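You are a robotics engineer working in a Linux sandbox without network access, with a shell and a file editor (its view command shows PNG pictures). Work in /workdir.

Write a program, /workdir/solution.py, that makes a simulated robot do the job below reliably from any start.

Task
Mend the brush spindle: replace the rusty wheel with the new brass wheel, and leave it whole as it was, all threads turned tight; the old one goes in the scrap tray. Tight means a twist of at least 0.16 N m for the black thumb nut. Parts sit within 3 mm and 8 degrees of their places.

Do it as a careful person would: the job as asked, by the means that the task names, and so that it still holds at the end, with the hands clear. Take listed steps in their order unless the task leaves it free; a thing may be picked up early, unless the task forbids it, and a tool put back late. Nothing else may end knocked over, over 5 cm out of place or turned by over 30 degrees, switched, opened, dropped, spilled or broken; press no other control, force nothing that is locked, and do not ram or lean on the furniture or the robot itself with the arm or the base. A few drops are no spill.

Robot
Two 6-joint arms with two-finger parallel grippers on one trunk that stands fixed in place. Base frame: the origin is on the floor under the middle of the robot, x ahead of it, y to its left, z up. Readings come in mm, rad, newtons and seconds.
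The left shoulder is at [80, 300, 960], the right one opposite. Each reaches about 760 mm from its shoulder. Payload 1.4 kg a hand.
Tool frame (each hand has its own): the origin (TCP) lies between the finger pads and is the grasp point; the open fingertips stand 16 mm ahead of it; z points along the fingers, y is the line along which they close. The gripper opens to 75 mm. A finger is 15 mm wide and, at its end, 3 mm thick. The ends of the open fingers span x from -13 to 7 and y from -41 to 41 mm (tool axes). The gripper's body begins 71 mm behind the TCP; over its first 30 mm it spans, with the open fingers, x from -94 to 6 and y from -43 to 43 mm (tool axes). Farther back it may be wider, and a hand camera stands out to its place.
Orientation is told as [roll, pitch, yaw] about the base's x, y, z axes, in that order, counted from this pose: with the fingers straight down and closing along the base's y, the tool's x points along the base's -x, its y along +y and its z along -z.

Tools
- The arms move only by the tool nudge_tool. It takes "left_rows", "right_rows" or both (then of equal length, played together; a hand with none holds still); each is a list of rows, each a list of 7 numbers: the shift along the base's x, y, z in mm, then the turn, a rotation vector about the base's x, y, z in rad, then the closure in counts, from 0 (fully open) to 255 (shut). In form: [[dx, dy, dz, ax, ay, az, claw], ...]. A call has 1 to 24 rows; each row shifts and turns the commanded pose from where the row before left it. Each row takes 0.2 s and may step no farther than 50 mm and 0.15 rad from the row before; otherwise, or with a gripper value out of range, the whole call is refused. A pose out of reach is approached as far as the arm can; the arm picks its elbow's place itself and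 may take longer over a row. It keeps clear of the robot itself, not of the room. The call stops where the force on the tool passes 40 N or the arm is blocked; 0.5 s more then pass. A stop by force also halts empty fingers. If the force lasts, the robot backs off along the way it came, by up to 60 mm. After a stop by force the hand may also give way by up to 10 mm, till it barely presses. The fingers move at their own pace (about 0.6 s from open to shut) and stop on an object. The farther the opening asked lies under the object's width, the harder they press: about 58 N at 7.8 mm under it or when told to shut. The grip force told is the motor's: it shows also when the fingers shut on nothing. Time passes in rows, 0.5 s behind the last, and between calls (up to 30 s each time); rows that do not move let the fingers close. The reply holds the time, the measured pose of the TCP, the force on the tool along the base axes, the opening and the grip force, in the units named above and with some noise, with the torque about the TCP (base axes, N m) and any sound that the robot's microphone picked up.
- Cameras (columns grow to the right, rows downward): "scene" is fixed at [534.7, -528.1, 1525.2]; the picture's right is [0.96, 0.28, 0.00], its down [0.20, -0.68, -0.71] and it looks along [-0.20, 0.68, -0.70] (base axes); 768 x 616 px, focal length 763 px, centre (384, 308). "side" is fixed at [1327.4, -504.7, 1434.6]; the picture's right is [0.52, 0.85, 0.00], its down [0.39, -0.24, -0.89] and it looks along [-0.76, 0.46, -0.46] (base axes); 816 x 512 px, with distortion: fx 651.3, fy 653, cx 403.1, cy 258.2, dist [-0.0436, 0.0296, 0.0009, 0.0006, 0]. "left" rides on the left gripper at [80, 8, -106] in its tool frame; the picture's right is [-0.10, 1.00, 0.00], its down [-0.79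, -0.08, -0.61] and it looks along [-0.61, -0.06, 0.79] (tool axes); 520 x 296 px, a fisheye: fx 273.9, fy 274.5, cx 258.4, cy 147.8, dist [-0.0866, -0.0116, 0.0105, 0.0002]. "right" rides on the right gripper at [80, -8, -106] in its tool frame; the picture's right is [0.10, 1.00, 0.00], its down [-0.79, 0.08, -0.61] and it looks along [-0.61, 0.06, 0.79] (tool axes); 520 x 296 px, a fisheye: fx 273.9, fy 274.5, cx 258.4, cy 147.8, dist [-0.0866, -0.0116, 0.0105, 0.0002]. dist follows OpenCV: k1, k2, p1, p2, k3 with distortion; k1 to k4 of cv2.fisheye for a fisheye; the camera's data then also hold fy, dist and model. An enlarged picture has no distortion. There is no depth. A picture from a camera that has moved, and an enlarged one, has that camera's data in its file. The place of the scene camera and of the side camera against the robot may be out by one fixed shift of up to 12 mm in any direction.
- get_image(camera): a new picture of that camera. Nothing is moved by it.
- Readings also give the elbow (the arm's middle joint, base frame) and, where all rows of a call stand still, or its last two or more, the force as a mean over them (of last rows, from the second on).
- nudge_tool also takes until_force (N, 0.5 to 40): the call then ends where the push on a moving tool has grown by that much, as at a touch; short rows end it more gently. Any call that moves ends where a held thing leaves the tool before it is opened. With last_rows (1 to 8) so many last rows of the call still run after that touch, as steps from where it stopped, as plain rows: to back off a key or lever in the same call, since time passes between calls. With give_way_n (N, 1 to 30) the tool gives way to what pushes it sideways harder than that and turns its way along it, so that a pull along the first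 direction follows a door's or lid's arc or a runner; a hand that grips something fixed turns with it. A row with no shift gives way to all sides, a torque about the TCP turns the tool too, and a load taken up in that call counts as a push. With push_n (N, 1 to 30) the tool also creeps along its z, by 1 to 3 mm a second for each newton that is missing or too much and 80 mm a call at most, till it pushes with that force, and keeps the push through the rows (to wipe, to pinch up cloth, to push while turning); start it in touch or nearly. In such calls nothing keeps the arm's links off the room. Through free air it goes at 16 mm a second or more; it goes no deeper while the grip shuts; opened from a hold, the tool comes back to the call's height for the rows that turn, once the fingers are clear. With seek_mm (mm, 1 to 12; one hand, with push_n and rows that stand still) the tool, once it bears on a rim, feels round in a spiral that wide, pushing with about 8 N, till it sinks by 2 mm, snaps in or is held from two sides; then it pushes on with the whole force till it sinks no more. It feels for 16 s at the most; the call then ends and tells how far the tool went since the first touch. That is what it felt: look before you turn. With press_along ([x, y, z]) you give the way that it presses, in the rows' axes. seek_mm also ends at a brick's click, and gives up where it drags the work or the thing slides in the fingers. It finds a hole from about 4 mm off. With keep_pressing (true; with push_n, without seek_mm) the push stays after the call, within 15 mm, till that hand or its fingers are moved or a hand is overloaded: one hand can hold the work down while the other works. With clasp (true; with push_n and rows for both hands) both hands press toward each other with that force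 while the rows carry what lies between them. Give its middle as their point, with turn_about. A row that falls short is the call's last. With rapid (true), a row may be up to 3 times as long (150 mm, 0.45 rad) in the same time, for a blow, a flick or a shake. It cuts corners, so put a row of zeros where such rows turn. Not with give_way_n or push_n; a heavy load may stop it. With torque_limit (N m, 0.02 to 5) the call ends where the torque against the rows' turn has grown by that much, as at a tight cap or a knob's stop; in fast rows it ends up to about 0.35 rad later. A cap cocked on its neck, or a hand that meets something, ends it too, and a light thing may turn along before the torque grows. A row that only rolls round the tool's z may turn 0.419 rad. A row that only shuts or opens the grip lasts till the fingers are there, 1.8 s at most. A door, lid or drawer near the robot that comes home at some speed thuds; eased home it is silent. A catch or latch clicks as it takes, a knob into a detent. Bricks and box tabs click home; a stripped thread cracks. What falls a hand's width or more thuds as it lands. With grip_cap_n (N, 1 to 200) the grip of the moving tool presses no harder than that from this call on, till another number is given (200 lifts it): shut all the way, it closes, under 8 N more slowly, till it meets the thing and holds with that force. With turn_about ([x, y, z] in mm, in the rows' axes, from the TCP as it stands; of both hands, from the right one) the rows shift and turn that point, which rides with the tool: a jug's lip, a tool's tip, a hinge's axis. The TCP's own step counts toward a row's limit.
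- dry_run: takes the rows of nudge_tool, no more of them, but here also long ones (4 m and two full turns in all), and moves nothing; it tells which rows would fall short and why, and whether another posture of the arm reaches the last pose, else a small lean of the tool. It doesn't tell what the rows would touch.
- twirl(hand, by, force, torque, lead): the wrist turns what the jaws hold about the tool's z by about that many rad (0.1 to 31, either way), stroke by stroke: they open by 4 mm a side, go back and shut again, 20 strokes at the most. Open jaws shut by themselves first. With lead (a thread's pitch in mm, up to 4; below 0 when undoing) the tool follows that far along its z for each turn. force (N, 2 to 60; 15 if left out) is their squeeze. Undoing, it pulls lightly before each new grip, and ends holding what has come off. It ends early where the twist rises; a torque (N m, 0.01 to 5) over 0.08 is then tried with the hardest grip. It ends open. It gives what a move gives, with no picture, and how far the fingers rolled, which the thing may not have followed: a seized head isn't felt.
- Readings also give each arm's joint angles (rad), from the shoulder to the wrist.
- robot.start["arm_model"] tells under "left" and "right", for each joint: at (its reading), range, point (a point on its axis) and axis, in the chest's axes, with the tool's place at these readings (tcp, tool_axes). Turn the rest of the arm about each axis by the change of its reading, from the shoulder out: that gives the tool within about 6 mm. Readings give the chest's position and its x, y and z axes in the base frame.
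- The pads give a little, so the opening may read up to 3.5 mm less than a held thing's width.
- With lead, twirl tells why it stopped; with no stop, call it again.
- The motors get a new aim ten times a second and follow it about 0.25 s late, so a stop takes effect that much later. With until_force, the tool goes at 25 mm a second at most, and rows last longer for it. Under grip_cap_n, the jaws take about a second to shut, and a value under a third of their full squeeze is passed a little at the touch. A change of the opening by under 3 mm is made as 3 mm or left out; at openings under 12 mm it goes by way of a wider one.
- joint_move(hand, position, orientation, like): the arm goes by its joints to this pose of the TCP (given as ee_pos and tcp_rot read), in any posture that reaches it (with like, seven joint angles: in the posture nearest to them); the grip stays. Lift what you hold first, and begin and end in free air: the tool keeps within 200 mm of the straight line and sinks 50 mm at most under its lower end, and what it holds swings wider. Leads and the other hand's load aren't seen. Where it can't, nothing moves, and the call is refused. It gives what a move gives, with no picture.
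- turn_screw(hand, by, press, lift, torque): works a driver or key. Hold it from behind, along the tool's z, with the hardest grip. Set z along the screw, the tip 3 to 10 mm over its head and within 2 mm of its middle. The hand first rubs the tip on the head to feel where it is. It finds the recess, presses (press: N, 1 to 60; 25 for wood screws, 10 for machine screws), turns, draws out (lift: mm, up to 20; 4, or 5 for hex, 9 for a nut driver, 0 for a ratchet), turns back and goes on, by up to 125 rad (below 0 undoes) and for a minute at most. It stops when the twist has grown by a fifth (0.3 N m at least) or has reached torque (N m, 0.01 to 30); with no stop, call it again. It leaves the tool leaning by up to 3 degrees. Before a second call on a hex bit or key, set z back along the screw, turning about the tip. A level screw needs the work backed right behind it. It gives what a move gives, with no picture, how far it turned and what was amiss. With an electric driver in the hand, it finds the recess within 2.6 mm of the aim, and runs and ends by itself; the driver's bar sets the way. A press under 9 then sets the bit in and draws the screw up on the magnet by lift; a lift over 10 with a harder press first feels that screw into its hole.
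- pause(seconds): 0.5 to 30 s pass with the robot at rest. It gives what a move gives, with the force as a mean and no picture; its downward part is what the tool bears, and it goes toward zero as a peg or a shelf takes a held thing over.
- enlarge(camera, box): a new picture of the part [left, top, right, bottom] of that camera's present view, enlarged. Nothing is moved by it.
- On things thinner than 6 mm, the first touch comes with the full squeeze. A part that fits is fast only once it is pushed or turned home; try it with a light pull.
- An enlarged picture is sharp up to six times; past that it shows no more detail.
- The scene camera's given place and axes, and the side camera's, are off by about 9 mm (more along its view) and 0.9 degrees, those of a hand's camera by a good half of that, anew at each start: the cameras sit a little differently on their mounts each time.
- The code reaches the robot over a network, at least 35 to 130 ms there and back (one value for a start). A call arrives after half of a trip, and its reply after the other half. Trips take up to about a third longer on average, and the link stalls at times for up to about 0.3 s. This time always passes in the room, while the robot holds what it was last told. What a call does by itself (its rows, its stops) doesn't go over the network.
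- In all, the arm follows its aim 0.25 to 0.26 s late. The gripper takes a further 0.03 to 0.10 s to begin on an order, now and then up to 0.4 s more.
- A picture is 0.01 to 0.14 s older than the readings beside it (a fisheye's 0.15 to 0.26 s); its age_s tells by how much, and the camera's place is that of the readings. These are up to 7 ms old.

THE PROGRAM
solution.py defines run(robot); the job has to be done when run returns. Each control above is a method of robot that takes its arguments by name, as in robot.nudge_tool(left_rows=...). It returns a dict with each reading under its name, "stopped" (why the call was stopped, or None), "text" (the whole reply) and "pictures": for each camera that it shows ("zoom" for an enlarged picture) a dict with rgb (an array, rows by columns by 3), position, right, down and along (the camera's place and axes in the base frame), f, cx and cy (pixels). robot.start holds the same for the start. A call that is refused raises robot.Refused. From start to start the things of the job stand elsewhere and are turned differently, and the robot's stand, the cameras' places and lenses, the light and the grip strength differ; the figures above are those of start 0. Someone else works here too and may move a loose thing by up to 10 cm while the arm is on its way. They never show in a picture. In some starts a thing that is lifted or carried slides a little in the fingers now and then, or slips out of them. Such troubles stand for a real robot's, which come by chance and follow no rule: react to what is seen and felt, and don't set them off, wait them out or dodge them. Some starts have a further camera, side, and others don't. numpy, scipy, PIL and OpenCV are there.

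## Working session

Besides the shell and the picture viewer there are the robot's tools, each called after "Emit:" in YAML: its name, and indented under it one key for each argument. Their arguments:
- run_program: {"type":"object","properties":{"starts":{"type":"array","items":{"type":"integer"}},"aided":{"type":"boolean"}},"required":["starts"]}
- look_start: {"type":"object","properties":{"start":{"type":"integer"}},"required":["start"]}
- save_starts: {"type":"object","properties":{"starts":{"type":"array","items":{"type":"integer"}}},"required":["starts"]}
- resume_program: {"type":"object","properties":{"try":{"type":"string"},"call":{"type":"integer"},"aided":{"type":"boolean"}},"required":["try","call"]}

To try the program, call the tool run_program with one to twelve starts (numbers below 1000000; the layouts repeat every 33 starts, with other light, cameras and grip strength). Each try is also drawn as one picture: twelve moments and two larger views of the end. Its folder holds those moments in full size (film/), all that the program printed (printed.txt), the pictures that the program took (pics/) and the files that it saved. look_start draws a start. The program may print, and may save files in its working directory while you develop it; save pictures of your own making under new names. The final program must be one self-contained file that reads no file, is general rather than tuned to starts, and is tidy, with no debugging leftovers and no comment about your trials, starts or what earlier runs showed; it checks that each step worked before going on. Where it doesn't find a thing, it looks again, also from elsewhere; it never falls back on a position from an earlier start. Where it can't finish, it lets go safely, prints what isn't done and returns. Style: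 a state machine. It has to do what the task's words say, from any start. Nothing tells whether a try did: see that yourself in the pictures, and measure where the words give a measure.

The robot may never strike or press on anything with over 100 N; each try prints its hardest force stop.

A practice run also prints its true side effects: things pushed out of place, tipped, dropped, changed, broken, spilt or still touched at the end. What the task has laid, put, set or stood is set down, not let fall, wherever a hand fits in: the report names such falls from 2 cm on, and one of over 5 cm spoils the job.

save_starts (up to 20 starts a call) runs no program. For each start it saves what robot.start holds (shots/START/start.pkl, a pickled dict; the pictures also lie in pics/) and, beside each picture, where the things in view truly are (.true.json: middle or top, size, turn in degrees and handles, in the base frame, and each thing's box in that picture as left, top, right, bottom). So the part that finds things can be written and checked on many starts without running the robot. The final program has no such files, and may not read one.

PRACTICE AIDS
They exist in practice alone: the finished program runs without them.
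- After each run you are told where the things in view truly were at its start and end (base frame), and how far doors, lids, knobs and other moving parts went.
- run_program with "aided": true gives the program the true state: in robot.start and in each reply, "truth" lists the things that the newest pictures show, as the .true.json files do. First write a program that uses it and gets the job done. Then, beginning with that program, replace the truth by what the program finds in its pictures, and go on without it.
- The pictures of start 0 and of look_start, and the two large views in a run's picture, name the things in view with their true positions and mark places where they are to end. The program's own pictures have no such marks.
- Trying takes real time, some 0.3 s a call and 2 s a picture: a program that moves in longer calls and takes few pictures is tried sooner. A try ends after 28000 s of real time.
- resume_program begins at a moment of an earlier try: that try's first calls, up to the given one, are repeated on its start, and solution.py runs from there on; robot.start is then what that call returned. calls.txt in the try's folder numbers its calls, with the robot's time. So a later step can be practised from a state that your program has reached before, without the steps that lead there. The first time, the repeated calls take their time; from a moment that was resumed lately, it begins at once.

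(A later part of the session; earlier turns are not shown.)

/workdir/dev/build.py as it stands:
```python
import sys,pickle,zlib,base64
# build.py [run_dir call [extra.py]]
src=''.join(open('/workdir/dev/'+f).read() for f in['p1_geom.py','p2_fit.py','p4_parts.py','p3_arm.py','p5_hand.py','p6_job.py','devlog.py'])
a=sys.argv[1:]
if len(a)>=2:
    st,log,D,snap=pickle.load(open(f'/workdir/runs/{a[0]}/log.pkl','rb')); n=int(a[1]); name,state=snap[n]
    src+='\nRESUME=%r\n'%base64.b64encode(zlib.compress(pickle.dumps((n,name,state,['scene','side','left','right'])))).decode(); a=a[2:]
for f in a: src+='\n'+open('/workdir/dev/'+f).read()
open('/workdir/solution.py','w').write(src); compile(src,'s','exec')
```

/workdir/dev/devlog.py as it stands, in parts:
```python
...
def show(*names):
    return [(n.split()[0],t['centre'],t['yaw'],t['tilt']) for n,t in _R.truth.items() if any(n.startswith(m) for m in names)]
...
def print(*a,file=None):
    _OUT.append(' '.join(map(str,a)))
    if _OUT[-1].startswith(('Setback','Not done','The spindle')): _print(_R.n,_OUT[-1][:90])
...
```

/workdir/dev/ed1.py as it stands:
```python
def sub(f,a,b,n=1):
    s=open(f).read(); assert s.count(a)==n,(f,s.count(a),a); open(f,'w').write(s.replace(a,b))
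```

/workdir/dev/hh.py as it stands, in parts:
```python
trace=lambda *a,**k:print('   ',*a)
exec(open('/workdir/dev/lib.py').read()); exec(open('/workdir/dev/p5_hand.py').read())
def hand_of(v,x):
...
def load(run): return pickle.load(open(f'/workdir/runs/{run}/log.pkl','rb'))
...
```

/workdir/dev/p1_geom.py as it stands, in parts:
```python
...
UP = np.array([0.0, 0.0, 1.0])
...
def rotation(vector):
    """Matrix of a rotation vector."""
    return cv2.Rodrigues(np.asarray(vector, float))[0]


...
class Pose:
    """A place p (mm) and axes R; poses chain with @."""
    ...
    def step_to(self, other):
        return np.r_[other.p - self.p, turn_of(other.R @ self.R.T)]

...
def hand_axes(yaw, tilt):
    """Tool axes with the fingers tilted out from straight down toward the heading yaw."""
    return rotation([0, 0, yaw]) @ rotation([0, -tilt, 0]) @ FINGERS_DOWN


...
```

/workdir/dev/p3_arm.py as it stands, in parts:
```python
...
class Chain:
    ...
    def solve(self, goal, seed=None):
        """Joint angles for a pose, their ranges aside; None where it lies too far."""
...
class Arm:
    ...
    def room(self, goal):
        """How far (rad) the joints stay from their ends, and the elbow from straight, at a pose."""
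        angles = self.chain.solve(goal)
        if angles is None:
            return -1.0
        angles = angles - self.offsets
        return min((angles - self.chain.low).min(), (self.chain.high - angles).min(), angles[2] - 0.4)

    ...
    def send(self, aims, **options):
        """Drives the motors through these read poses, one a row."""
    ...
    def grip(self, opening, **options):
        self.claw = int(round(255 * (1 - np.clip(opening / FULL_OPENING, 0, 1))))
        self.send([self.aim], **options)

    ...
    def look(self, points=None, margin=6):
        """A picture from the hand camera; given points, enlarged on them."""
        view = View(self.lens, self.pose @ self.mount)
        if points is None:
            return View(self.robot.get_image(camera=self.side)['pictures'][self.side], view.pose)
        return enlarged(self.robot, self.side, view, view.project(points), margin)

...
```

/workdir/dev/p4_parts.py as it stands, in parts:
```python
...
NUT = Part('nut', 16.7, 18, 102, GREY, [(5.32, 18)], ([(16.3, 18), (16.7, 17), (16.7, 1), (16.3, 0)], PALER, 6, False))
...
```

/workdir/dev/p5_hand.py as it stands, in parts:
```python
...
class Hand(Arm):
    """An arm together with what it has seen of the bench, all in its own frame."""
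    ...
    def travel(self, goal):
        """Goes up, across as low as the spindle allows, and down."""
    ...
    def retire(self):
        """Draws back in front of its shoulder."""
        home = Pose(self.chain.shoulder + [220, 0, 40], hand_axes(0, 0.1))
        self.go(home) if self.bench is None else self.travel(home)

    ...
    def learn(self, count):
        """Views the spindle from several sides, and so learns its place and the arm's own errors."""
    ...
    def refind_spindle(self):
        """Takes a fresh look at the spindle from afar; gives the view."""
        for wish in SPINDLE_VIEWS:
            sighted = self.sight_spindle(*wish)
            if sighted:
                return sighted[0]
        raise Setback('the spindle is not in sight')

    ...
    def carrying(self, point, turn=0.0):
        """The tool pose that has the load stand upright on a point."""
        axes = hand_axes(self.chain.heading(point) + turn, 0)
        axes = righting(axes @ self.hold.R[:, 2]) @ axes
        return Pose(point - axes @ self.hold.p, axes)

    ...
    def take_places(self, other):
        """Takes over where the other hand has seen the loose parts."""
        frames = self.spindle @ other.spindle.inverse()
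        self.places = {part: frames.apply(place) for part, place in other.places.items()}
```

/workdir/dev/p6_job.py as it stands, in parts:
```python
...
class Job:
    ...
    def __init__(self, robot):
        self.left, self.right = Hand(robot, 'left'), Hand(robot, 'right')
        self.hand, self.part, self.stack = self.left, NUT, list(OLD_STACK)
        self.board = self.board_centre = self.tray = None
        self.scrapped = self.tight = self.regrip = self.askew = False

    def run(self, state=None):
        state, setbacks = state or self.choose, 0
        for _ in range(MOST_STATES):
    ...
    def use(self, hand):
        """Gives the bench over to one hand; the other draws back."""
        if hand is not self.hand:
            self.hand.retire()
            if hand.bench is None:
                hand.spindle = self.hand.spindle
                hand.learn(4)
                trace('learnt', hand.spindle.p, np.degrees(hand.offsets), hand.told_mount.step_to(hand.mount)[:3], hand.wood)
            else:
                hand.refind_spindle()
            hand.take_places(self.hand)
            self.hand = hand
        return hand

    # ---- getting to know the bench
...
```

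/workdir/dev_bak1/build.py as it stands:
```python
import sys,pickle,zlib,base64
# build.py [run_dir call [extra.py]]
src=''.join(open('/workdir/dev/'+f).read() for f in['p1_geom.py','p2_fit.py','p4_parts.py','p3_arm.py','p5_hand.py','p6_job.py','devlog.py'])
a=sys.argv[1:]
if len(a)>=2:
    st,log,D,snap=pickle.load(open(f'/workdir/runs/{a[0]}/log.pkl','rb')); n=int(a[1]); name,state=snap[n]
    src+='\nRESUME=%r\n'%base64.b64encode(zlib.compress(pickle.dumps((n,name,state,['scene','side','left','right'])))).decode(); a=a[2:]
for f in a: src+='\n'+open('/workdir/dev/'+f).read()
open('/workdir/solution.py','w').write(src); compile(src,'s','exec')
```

```bash
cd /workdir/dev; python3 - <<'E'
exec(open('/workdir/dev/ed1.py').read())
sub('p5_hand.py','''        """Draws back in front of its shoulder."""
        home = Pose(self.chain.shoulder + [220, 0, 40], hand_axes(0, 0.1))
''','''        """Draws back to its shoulder, out of the other hand's way."""
        heading = 0.9 if self.side == 'left' else 0.0
        home = Pose(self.chain.shoulder + rotation(UP * heading) @ [220, 0, 40], hand_axes(heading, 0.1))
''')
sub('p6_job.py','''        if hand is not self.hand:
            self.hand.retire()
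            if hand.bench is None:
                hand.spindle = self.hand.spindle
                hand.learn(4)
                trace('learnt', hand.spindle.p, np.degrees(hand.offsets), hand.told_mount.step_to(hand.mount)[:3], hand.wood)
            else:
                hand.refind_spindle()
            hand.take_places(self.hand)
            self.hand = hand
        return hand
''','''        other = self.right if hand is self.left else self.left
        if self.hand is other:
            other.retire()
            self.hand, self.briefed = hand, False
        if not self.briefed:
            if hand.bench is None:
                hand.spindle = other.spindle
                hand.learn(4)
                trace('learnt', hand.spindle.p, np.degrees(hand.offsets), hand.told_mount.step_to(hand.mount)[:3], hand.wood)
            else:
                hand.refind_spindle()
            hand.take_places(other)
            self.briefed = True
        return hand
''')
sub('p6_job.py',"""self.askew = False

    def run""","""self.askew = False
        self.briefed = True

    def run""")
E
python3 - <<'E'
exec(open('/workdir/dev/hh.py').read())
for s in (22,12,7):
  st,log,D,snap=load('017_start%d'%s if s!=12 else '016_start12')
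  class R: start=st
  h=Hand(R,'left'); p=Pose(h.chain.shoulder+rotation(UP*.9)@[220,0,40],hand_axes(.9,.1)); print(p.p,h.room(p),np.degrees(h.chain.solve(p)))
  print([ (t['name'],t.get('centre'),t.get('size')) for t in st['truth'] if any(w in t['name'] for w in('basket','leaflet','teal','funnel','jar'))])
E
```

```text
[ 196.65  472.33 1000.1 ] 0.22054786925861314 [-51.57  -6.85 105.76  75.36  90.    -0.01]
[('funnel', [544.0, -474.0, 872.0], [135.0, 115.0, 125.0]), ('waste jar', [721.0, -537.0, 884.0], [96.0, 96.0, 148.0])]
[ 196.85  472.23 1000.  ] 0.22027435796634998 [-51.57  -6.87 105.77  75.38  90.     0.  ]
[('brush spindle leaflet', [526.0, 376.0, 873.0], [420.0, 193.0, 265.0]), ('teal t-shirt', [92.0, 605.0, 779.0], None)]
[ 196.75  472.33 1000.1 ] 0.220208369932962 [-51.58  -6.88 105.77  75.38  89.99  -0.01]
[('brush spindle leaflet', [622.0, 420.0, 873.0], [420.0, 193.0, 265.0]), ('teal t-shirt', [233.0, 605.0, 779.0], None)]
```

```bash
cd /workdir/dev; grep "^==" ../runs/017_start11/trace.txt | cut -c1-110; cat > r3.py <<'E'
def resumed(r,job,name):
    job.briefed=True
    rng=np.random.default_rng(SEED); hand=job.left; part=hand.held; job.part=part
    for k,d in enumerate(DISTS):
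        th=rng.uniform(0,6.28)
        hand.travel(hand.carrying(hand.spindle.p+[d*np.cos(th),d*np.sin(th),0]+UP*rng.uniform(128,145)))
        hand.grip(2*part.radius+8); hand.grip(0); hand.send([hand.aim]*8); hand.look()
        _print('DROP',r.n,part.name,d,round(th,1),show(part.name.split()[0].replace('nut','black').replace('flange','silver')))
        state,setbacks=job.recover,0
        while not(hand.held is part and state==job.choose):
            try:
                if state==job.choose:
                    job.part=part
                    state=job.fetch if part not in job.stack else job.unscrew if part is NUT else job.take_off
                trace('STATE',state.__name__,job=job)
                state=state()
            except (Setback,r.Refused) as e:
                print('Setback:',e); setbacks+=1; state=job.recover
                if setbacks>2: return
E
cat > mkdrop.sh <<'E'
#!/bin/bash
# mkdrop.sh RUN CALL SEED DISTS
cd /workdir/dev; (cat r3.py; echo "SEED=$3; DISTS=$4") > r3x.py; python3 build.py $1 $2 r3x.py
E
chmod +x mkdrop.sh
```

```text
== 0 t=0 survey ['rusty', 'red', 'flange', 'nut'] None []
== 37 t=38 unscrew ['rusty', 'red', 'flange', 'nut'] None [([481.0, 191.0, 860.0], -45.0, 0)]
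== 145 t=231 lift_off ['rusty', 'red', 'flange', 'nut'] nut [([480.0, 191.0, 872.0], 111.0, 1)]
== 148 t=233 park ['rusty', 'red', 'flange'] nut [([479.0, 191.0, 887.0], 111.0, 0)]
== 175 t=257 take_off ['rusty', 'red', 'flange'] None [([481.0, 191.0, 845.0], -45.0, 0)]
== 187 t=271 lift_off ['rusty', 'red', 'flange'] flange [([481.0, 191.0, 845.0], -45.0, 0)]
== 190 t=274 park ['rusty', 'red'] flange [([477.0, 191.0, 881.0], -46.0, 1)]
== 217 t=296 take_off ['rusty', 'red'] None [([481.0, 191.0, 832.0], -45.0, 0)]
== 229 t=311 lift_off ['rusty', 'red'] red wheel [([481.0, 191.0, 832.0], -45.0, 0)]
== 232 t=314 park ['rusty'] red wheel [([477.0, 192.0, 883.0], -45.0, 0)]
== 259 t=337 take_off ['rusty'] None [([481.0, 191.0, 818.0], -45.0, 0)]
== 271 t=352 lift_off ['rusty'] rusty wheel [([481.0, 191.0, 818.0], -45.0, 0)]
== 274 t=356 park [] rusty wheel [([477.0, 192.0, 885.0], -45.0, 0)]
== 300 t=378 take_scrap [] None [([451.0, 44.0, 756.0], -64.0, 0)]
== 352 t=432 lay_in_tray [] rusty wheel [([448.0, 42.0, 788.0], -64.0, 1)]
== 379 t=457 check_scrap [] None [([606.0, -131.0, 751.0], -88.0, 0)]
== 385 t=462 fetch [] None [([352.0, 168.0, 756.0], 115.0, 0)]
== 415 t=491 mount [] brass wheel [([348.0, 168.0, 787.0], 114.0, 0)]
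== 454 t=527 fetch ['brass'] None [([352.0, 370.0, 756.0], -17.0, 0)]
== 491 t=558 mount ['brass'] red wheel [([349.0, 370.0, 788.0], -17.0, 1)]
== 527 t=592 fetch ['brass', 'red'] None [([440.0, 335.0, 755.0], -25.0, 0)]
== 554 t=615 mount ['brass', 'red'] flange [([436.0, 336.0, 785.0], -25.0, 0)]
== 584 t=642 fetch ['brass', 'red', 'flange'] None [([359.0, 278.0, 758.0], 32.0, 0)]
== 620 t=672 mount ['brass', 'red', 'flange'] nut [([355.0, 280.0, 789.0], 33.0, 0)]
== 640 t=691 start_thread ['brass', 'red', 'flange'] nut [([481.0, 191.0, 868.0], 111.0, 0)]
== 650 t=704 tighten ['brass', 'red', 'flange', 'nut'] None [([481.0, 191.0, 867.0], -65.0, 0)]
== 810 t=933 finish ['brass', 'red', 'flange', 'nut'] None [([481.0, 191.0, 860.0], 85.0, 0)]
```

```bash
cd /workdir/dev; ls; wc -l p*.py devlog.py build.py; cat build.py; ls ../runs | tail -15
```

```text
an1.py
an2.py
an3.py
base.py
build.py
cal.py
col1.py
col2.py
devlog.py
ed1.py
exp1.py
exp2.py
exp3.py
exp4.py
exp5.py
exp6.py
fing1.py
fing2.py
fit1.py
g1.py
g2.py
g3.py
g4.py
g5.py
geo1.py
geo2.py
hh.py
kin.py
lib.py
mkdrop.sh
nutev.py
nutev2.py
old_p3.py
p1_geom.py
p2_fit.py
p3_arm.py
p4_parts.py
p5_hand.py
p5_job0.py
p6_job.py
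plot.py
poses.pkl
r1.py
r2.py
r3.py
shw.py
t1.py
  168 p1_geom.py
  220 p2_fit.py
  291 p3_arm.py
  113 p4_parts.py
  373 p5_hand.py
   67 p5_job0.py
  412 p6_job.py
   14 plot.py
   71 devlog.py
    9 build.py
 1738 total
import sys,pickle,zlib,base64
# build.py [run_dir call [extra.py]]
src=''.join(open('/workdir/dev/'+f).read() for f in['p1_geom.py','p2_fit.py','p4_parts.py','p3_arm.py','p5_hand.py','p6_job.py','devlog.py'])
a=sys.argv[1:]
if len(a)>=2:
    st,log,D,snap=pickle.load(open(f'/workdir/runs/{a[0]}/log.pkl','rb')); n=int(a[1]); name,state=snap[n]
    src+='\nRESUME=%r\n'%base64.b64encode(zlib.compress(pickle.dumps((n,name,state,['scene','side','left','right'])))).decode(); a=a[2:]
for f in a: src+='\n'+open('/workdir/dev/'+f).read()
open('/workdir/solution.py','w').write(src); compile(src,'s','exec')
016_start22
016_start3
016_start5
017_start10
017_start11
017_start14
017_start15
017_start16
017_start17
017_start18
017_start19
017_start22
017_start7
017_start8
017_start9
```

```bash
cd /workdir/dev; cat p6_job.py
```

```text
# ---------------------------------------------------------------- the job

OLD_STACK = [RUSTY_WHEEL, RED_WHEEL, FLANGE, NUT]
NEW_STACK = [BRASS_WHEEL, RED_WHEEL, FLANGE, NUT]
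GRIP_DEPTH = {RUSTY_WHEEL: 1.5, BRASS_WHEEL: 1.5, RED_WHEEL: 3.8, FLANGE: 2.8, NUT: 5.0}
TWIST_GRIP = 30
TIGHT = 0.16
MOST_STATES, MOST_SETBACKS = 150, 8


class Job:
    """The state machine: each state does one step and gives the next state."""

    def __init__(self, robot):
        self.left, self.right = Hand(robot, 'left'), Hand(robot, 'right')
        self.hand, self.part, self.stack = self.left, NUT, list(OLD_STACK)
        self.board = self.board_centre = self.tray = None
        self.scrapped = self.tight = self.regrip = self.askew = False
        self.briefed = True

    def run(self, state=None):
        state, setbacks = state or self.choose, 0
        for _ in range(MOST_STATES):
            try:
                trace('STATE', state.__name__, job=self)
                state = state()
            except (Setback, self.left.robot.Refused) as setback:
                print('Setback:', setback)
                state, setbacks = self.recover, setbacks + 1
            if state is None:
                return
            if setbacks > MOST_SETBACKS:
                break
        self.give_up()

    def choose(self):
        if self.board is None:
            return self.survey
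        if self.right.held:
            return self.lay_in_tray
        if self.left.held:
            wanted = self.stack + [self.part] == NEW_STACK[:len(self.stack) + 1]
            return self.mount if wanted and not self.regrip else self.park
        if RUSTY_WHEEL in self.stack or self.askew:
            self.part = self.stack[-1]
            return self.unscrew if self.part is NUT else self.take_off
        if not self.scrapped:
            self.part = RUSTY_WHEEL
            return self.take_scrap
        if self.stack != NEW_STACK:
            self.part = NEW_STACK[len(self.stack)]
            return self.fetch
        return self.finish if self.tight else self.tighten

    def use(self, hand):
        """Gives the bench over to one hand; the other draws back."""
        other = self.right if hand is self.left else self.left
        if self.hand is other:
            other.retire()
            self.hand, self.briefed = hand, False
        if not self.briefed:
            if hand.bench is None:
                hand.spindle = other.spindle
                hand.learn(4)
                trace('learnt', hand.spindle.p, np.degrees(hand.offsets), hand.told_mount.step_to(hand.mount)[:3], hand.wood)
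            else:
                hand.refind_spindle()
            hand.take_places(other)
            self.briefed = True
        return hand

    # ---- getting to know the bench

    def survey(self):
        hand = self.left
        self.right.retire()
        hand.spot_spindle()
        hand.learn(7)
        trace('learnt', hand.spindle.p, np.degrees(hand.offsets), hand.told_mount.step_to(hand.mount)[:3], hand.wood)
        self.board_centre, self.board = hand.spindle.p, False
        for view in itertools.islice(hand.lookouts(), 3):
            self.map_board(view)
            if BRASS_WHEEL not in hand.places:
                hand.spot_part(BRASS_WHEEL, view)
        return self.choose

    def map_board(self, view):
        """Notes where the view shows bare wood; gives the cells and how far each lies from all else."""
        plan = Plan(view, self.board_centre, 480, 4, self.left.covered)
        self.board = np.where(plan.seen, plan.tints(self.left.wood) == WOOD, self.board)
        return plan.points, 4 * ndimage.distance_transform_edt(ndimage.median_filter(self.board, 3))

    def free_place(self, part, cells, space):
        """A free place on the board: for the rusty wheel near the right arm, else near the spindle."""
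        hand = self.left
        for other, place in hand.places.items():
            space = np.minimum(space, flat_distance(cells, place) - other.radius - 12)
        from_spindle, from_shoulder = (flat_distance(cells, p) for p in (hand.spindle.p, hand.chain.shoulder))
        from_right = flat_distance(cells, self.right.chain.shoulder)
        if part is RUSTY_WHEEL:
            cost = from_right - 1.5 * np.minimum(space, 62)
        else:
            kept_free = 0 if self.scrapped else from_right[space > 45].min(initial=700) + 110
            cost = (from_spindle + 0.3 * from_shoulder - 2 * np.minimum(space, 66)
                    + 2 * np.maximum(kept_free - from_right, 0))
        cost = cost + 3 * np.maximum(150 - from_spindle, 0) + 3 * np.maximum(260 - from_shoulder, 0)
        cost[space < part.radius + 14] = np.inf
        while np.isfinite(cost.min()):
            place = cells.reshape(-1, 3)[cost.argmin()]
            pose = hand_at(place, hand.chain.heading(place), hand.tilt)
            if hand.reaches(pose.shifted(UP * (HOVER + 10)), pose.shifted(-UP * OVERRUN)):
                return place
            cost[flat_distance(cells, place) < 16] = np.inf
        raise Setback('there is no room for the %s' % part.name)

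    # ---- taking apart

    def shaft_pose(self, height, turn=0.0):
        """The left tool's pose with the fingertips at a height on the spindle's axis."""
        hand = self.left
        tilt = hand.least_tilt(hand.spindle.p + UP * TRAVEL)
        return hand_at(hand.spindle.p + UP * height, hand.chain.heading(hand.spindle.p) + turn, tilt)

    def swing(self):
        """How far the hand can turn about the shaft to either side."""
        swings = (swing for swing in (1.55, 1.4, 1.25)
                  if min(self.left.room(self.shaft_pose(TRAVEL, turn)) for turn in (swing, -swing)) > 0.02)
        return next(swings, 1.1)

    def straddle(self, part, turn=0.0):
        """Brings the open fingers round the topmost part; gives the part's height."""
        hand = self.left
        hand.grip(2 * part.radius + 14)
        if flat_distance(hand.tip, hand.spindle.p) < 6 and part is NUT and hand.tip[2] < hand.bench + STACK_TOP:
            hand.go(self.shaft_pose(hand.tip[2] - hand.spindle.p[2], turn))
        else:
            hand.travel(self.shaft_pose(TRAVEL, turn))
        height = hand.height_on_shaft(hand.track_spindle(), part)
        if height is None:
            raise Setback('the %s is not on the shaft' % part.name)
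        goal = self.shaft_pose(height + GRIP_DEPTH[part], turn)
        if hand.pose.p[2] > goal.p[2] + 25:
            hand.go(goal.shifted(UP * 18), pace=10)
        if hand.pose.p[2] > goal.p[2] + 5 and hand.lower(goal.shifted(UP)) > 4:
            raise Setback('the fingers do not get round the %s' % part.name)
        hand.settle(goal, 0.8)
        return height

    def twist(self, start, end):
        """Turns the gripped nut about the shaft, along its thread."""
        hand = self.left
        centre, grip = hand.spindle.p * [1, 1, 0] + UP * hand.tip[2], hand.pose
        tilt, heading = hand.tilt, hand.chain.heading(hand.spindle.p)
        turns = np.linspace(start, end, int(abs(end - start) / 0.14) + 2)[1:]
        hand.follow([hand_at(centre + UP * (turn - start) * PITCH / (2 * np.pi), heading + turn, tilt) for turn in turns])

    def comes_off(self):
        """Pulls lightly on the gripped nut; where it does not follow alone, eases off again."""
        hand = self.left
        aim, low, base = hand.aim, hand.tip[2], hand.spindle.p[2]
        while hand.tip[2] < low + 3 and hand.aim.p[2] < aim.p[2] + 13:
            hand.send([hand.aim.shifted(UP * 2)])
        trace('pull', hand.tip[2] - low, hand.lag, hand.drag)
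        if hand.tip[2] >= low + 3:
            hand.track_spindle()
            if hand.spindle.p[2] < base + 1.5:
                return True
            hand.lower(hand.pose.shifted(UP * (low - hand.tip[2])))
        else:
            hand.send([aim])
        return False

    def unscrew(self):
        hand, swing, heights = self.left, self.swing(), []
        for _ in range(22):
            height = self.straddle(NUT, -swing)
            heights.append(height)
            stuck = len(heights) > 2 and height < min(heights[-3] + 0.6, SHAFT_TOP - 2)
            hand.clasp(NUT, hand.spindle.p[2] + height, TWIST_GRIP * (1 + stuck))
            self.twist(-swing, swing)
            trace('stroke', round(height, 2), hand.twist, hand.tip - hand.spindle.p)
            if height + swing * PITCH / np.pi > SHAFT_TOP - 0.5 and self.comes_off():
                return self.lift_off
            hand.let_go()
        raise Setback('the nut does not come off')

    def take_off(self):
        hand, part = self.left, self.stack[-1]
        height = self.straddle(part)
        hand.clasp(part, hand.spindle.p[2] + height)
        return self.lift_off

    def lift_off(self):
        hand = self.left
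        self.stack.pop()
        self.askew = False
        top = hand.raised(hand.pose, TRAVEL)
        hand.go(top.shifted((hand.spindle.p - (hand.pose @ hand.hold).p) * [1, 1, 0]), pace=6)
        hand.check_hold()
        hand.track_spindle()
        return self.choose

    def park(self):
        hand, part = self.left, self.left.held
        tilt = hand.tilt
        place = self.free_place(part, *self.map_board(hand.look()))
        for _ in range(3):
            stance = hand.stance(place, 2 * part.radius + 14, tilt)
            stance = stance.shifted(UP * (place[2] - (stance @ hand.hold).p[2]))
            hand.travel(hand.raised(stance, 100))
            cells, space = self.map_board(hand.look())
            if space.ravel()[flat_distance(cells, place).argmin()] > part.radius + 10 and hand.put(place, stance, 14):
                self.regrip = False
                return self.choose
            space[flat_distance(cells, place) < 50] = 0
            place = self.free_place(part, cells, space)
        raise Setback('the %s cannot be set down' % part.name)

    # ---- the scrap

    def view_tray(self, place):
        """Views the tray from close by; gives its place, or None where it is not near there."""
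        hand = self.right
        for _ in range(3):
            pose = None if place is None else hand.viewpoint(place, 0, 0.7, 140)
            if pose is None:
                break
            hand.travel(pose)
            before, place = place, tray_place(hand.look(), hand.spindle.p, hand.wood, hand.hidden)
            if place is not None and flat_distance(place, before) < 25:
                return place
        return None

    def find_tray(self):
        hand = self.right
        hints = (tray_place(view, hand.spindle.p, hand.wood, hand.hidden) for view in hand.lookouts())
        for hint in itertools.chain([self.tray], hints):
            self.tray = self.view_tray(hint)
            if self.tray is not None:
                return
        raise Setback('the scrap tray is not in sight')

    def take_scrap(self):
        hand = self.use(self.right)
        if self.tray is None:
            self.find_tray()
        tilt = hand.least_tilt(self.tray, self.tray + UP * HOVER) - 0.05
        try:
            hand.pick(RUSTY_WHEEL, tilt)
        except OutOfReach:
            return self.fetch
        return self.choose

    def lay_in_tray(self):
        hand = self.right
        self.find_tray()
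        tilt = max(np.pi - hand.hold.lean, hand.least_tilt(self.tray, self.tray + UP * HOVER))
        stance = hand_at(self.tray, hand.chain.heading(self.tray), tilt)
        if not hand.put(self.tray, stance.shifted(self.tray - (stance @ hand.hold).p), 8):
            raise Setback('the rusty wheel does not go into the tray')
        return self.check_scrap

    def check_scrap(self):
        hand = self.right
        hand.grip(FULL_OPENING)
        self.find_tray()
        wheel = hand.sight_part(RUSTY_WHEEL, hand.places[RUSTY_WHEEL])
        trace('scrap', self.tray, wheel and wheel.p)
        if wheel is None or flat_distance(self.tray, wheel.p) > 32 or wheel.lean > 0.15:
            raise Setback('the rusty wheel does not lie in the tray')
        self.scrapped = True
        return self.choose

    # ---- putting together

    def fetch(self):
        hand = self.use(self.left)
        hand.pick(self.part, hand.least_tilt(hand.spindle.p + UP * TRAVEL))
        return self.choose

    def mount(self):
        hand, part = self.left, self.left.held
        turn = self.swing() if part is NUT else 0
        hand.travel(hand.carrying(hand.spindle.p + UP * TRAVEL, turn))
        hand.track_spindle()
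        seen = hand.check_hold()
        tip = hand.hold.inverse().apply(FINGERTIP)
        if not seen or (hand.pose @ hand.hold).lean > 0.14 or np.hypot(*tip[:2]) > 5 or not 0 < tip[2] < 7:
            self.regrip = True
            raise Setback('the %s has slid in the fingers' % part.name)
        seat = SHAFT_TOP - 2 if part is NUT else part.seat
        for shift in [np.zeros(3)] + list(circle(1.2, 0, 4)) + list(circle(2.2, 0, 7)):
            def pose(height):
                return hand.carrying(hand.spindle.p + shift + UP * height, turn)
            hand.lower(pose(SHAFT_TOP + 3))
            trace('over', hand.pose.step_to(pose(SHAFT_TOP + 3))[:3])
            left = hand.lower(pose(seat - 6), 0.4) - 6
            trace('down', part.name, round(left, 1), hand.pose.step_to(pose(seat))[:3], hand.drag)
            if left < (2.2 if part is NUT else 3):
                break
            hand.go(pose(SHAFT_TOP + 18), pace=8)
            hand.check_hold()
        else:
            raise Setback('the %s does not go onto the shaft' % part.name)
        if part is NUT:
            return self.start_thread
        hand.let_go()
        self.stack.append(part)
        hand.go(self.shaft_pose(TRAVEL), pace=10)
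        if hand.height_on_shaft(hand.track_spindle(), part) != part.seat:
            raise Setback('the %s is not on its seat' % part.name)
        return self.choose

    def start_thread(self):
        hand, swing = self.left, self.swing()
        self.twist(swing, -swing)
        trace('started', hand.twist, (hand.pose @ hand.hold).p - hand.spindle.p)
        if self.comes_off():
            raise Setback('the nut has not caught the thread')
        hand.let_go()
        self.stack.append(NUT)
        return self.choose

    def tighten(self):
        hand, swing, idle = self.left, self.swing(), []
        for _ in range(22):
            height = self.straddle(NUT, swing)
            hand.clasp(NUT, hand.spindle.p[2] + height, TWIST_GRIP)
            near = height < NUT.seat + 1.5
            turns, twists = np.linspace(swing, -swing, 16 if near else 4), []
            for start, end in zip(turns, turns[1:]):
                self.twist(start, end)
                twists.append(hand.twist)
                if near and sum(twist > np.median(idle or [0.08]) + TIGHT for twist in twists) >= 3:
                    self.tight = True
                    break
            trace('stroke', round(height, 2), np.array(twists), hand.tip - hand.spindle.p)
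            idle += [] if near else twists
            hand.let_go()
            if self.tight:
                return self.choose
        raise Setback('the nut does not get tight')

    def finish(self):
        hand = self.left
        hand.go(self.shaft_pose(TRAVEL), pace=10)
        height = hand.height_on_shaft(hand.track_spindle(), NUT)
        trace('final', height)
        if height is None or abs(height - NUT.seat) > 1:
            self.tight = height is None
            raise Setback('the nut is not on its seat')
        hand.retire()
        print('The spindle is mended and the rusty wheel lies in the scrap tray.')
        return None

    # ---- when a step fails

    def come_free(self):
        """Lifts the working hand clear; a nut that is still on the thread stays there."""
        hand = self.hand
        hand.check_grip()
        if hand.held is NUT and flat_distance(hand.tip, hand.spindle.p) < 10 and (
                hand.tip[2] < hand.spindle.p[2] + STACK_TOP and not self.comes_off()):
            hand.let_go()
        hand.rise()
        self.stack = [part for part in self.stack if part is not hand.held]

    def recover(self):
        """Finds out where the spindle and the part that was being handled now are."""
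        hand = self.hand
        self.come_free()
        if self.board is None or hand is self.right:
            return self.choose
        hand.refind_spindle()
        if not hand.held:
            hand.grip(FULL_OPENING)
            hand.travel(self.shaft_pose(TRAVEL))
            height = hand.height_on_shaft(hand.track_spindle(), self.part)
            if height is None:
                hand.find(self.part)
            else:
                hand.places.pop(self.part, None)
            self.stack = [part for part in self.stack if part is not self.part] + [self.part] * (height is not None)
            self.askew = self.part is not NUT and height not in (None, self.part.seat)
        return self.choose

    def give_up(self):
        hand = self.hand
        for step in (self.come_free, self.set_down, hand.retire):
            try:
                step()
            except (Setback, hand.robot.Refused) as setback:
                print('Setback:', setback)
        undone = ['lay the rusty wheel in the scrap tray'] * (not self.scrapped)
        undone += ['take the %s off' % part.name for part in self.stack[::-1] if RUSTY_WHEEL in self.stack]
        undone += ['mount the ' + part.name for part in NEW_STACK if part not in self.stack or RUSTY_WHEEL in self.stack]
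        print('Not done:', ', '.join(undone + ['tighten the nut']))

    def set_down(self):
        """Puts down whatever the working hand holds, on the board."""
        hand = self.hand
        if hand.held and hand is self.left:
            self.park()
        elif hand.held:
            hand.lower(hand.pose.shifted(UP * (hand.bench - 20 - hand.tip[2])))
            hand.let_go()


def run(robot):
    Job(robot).run()
```

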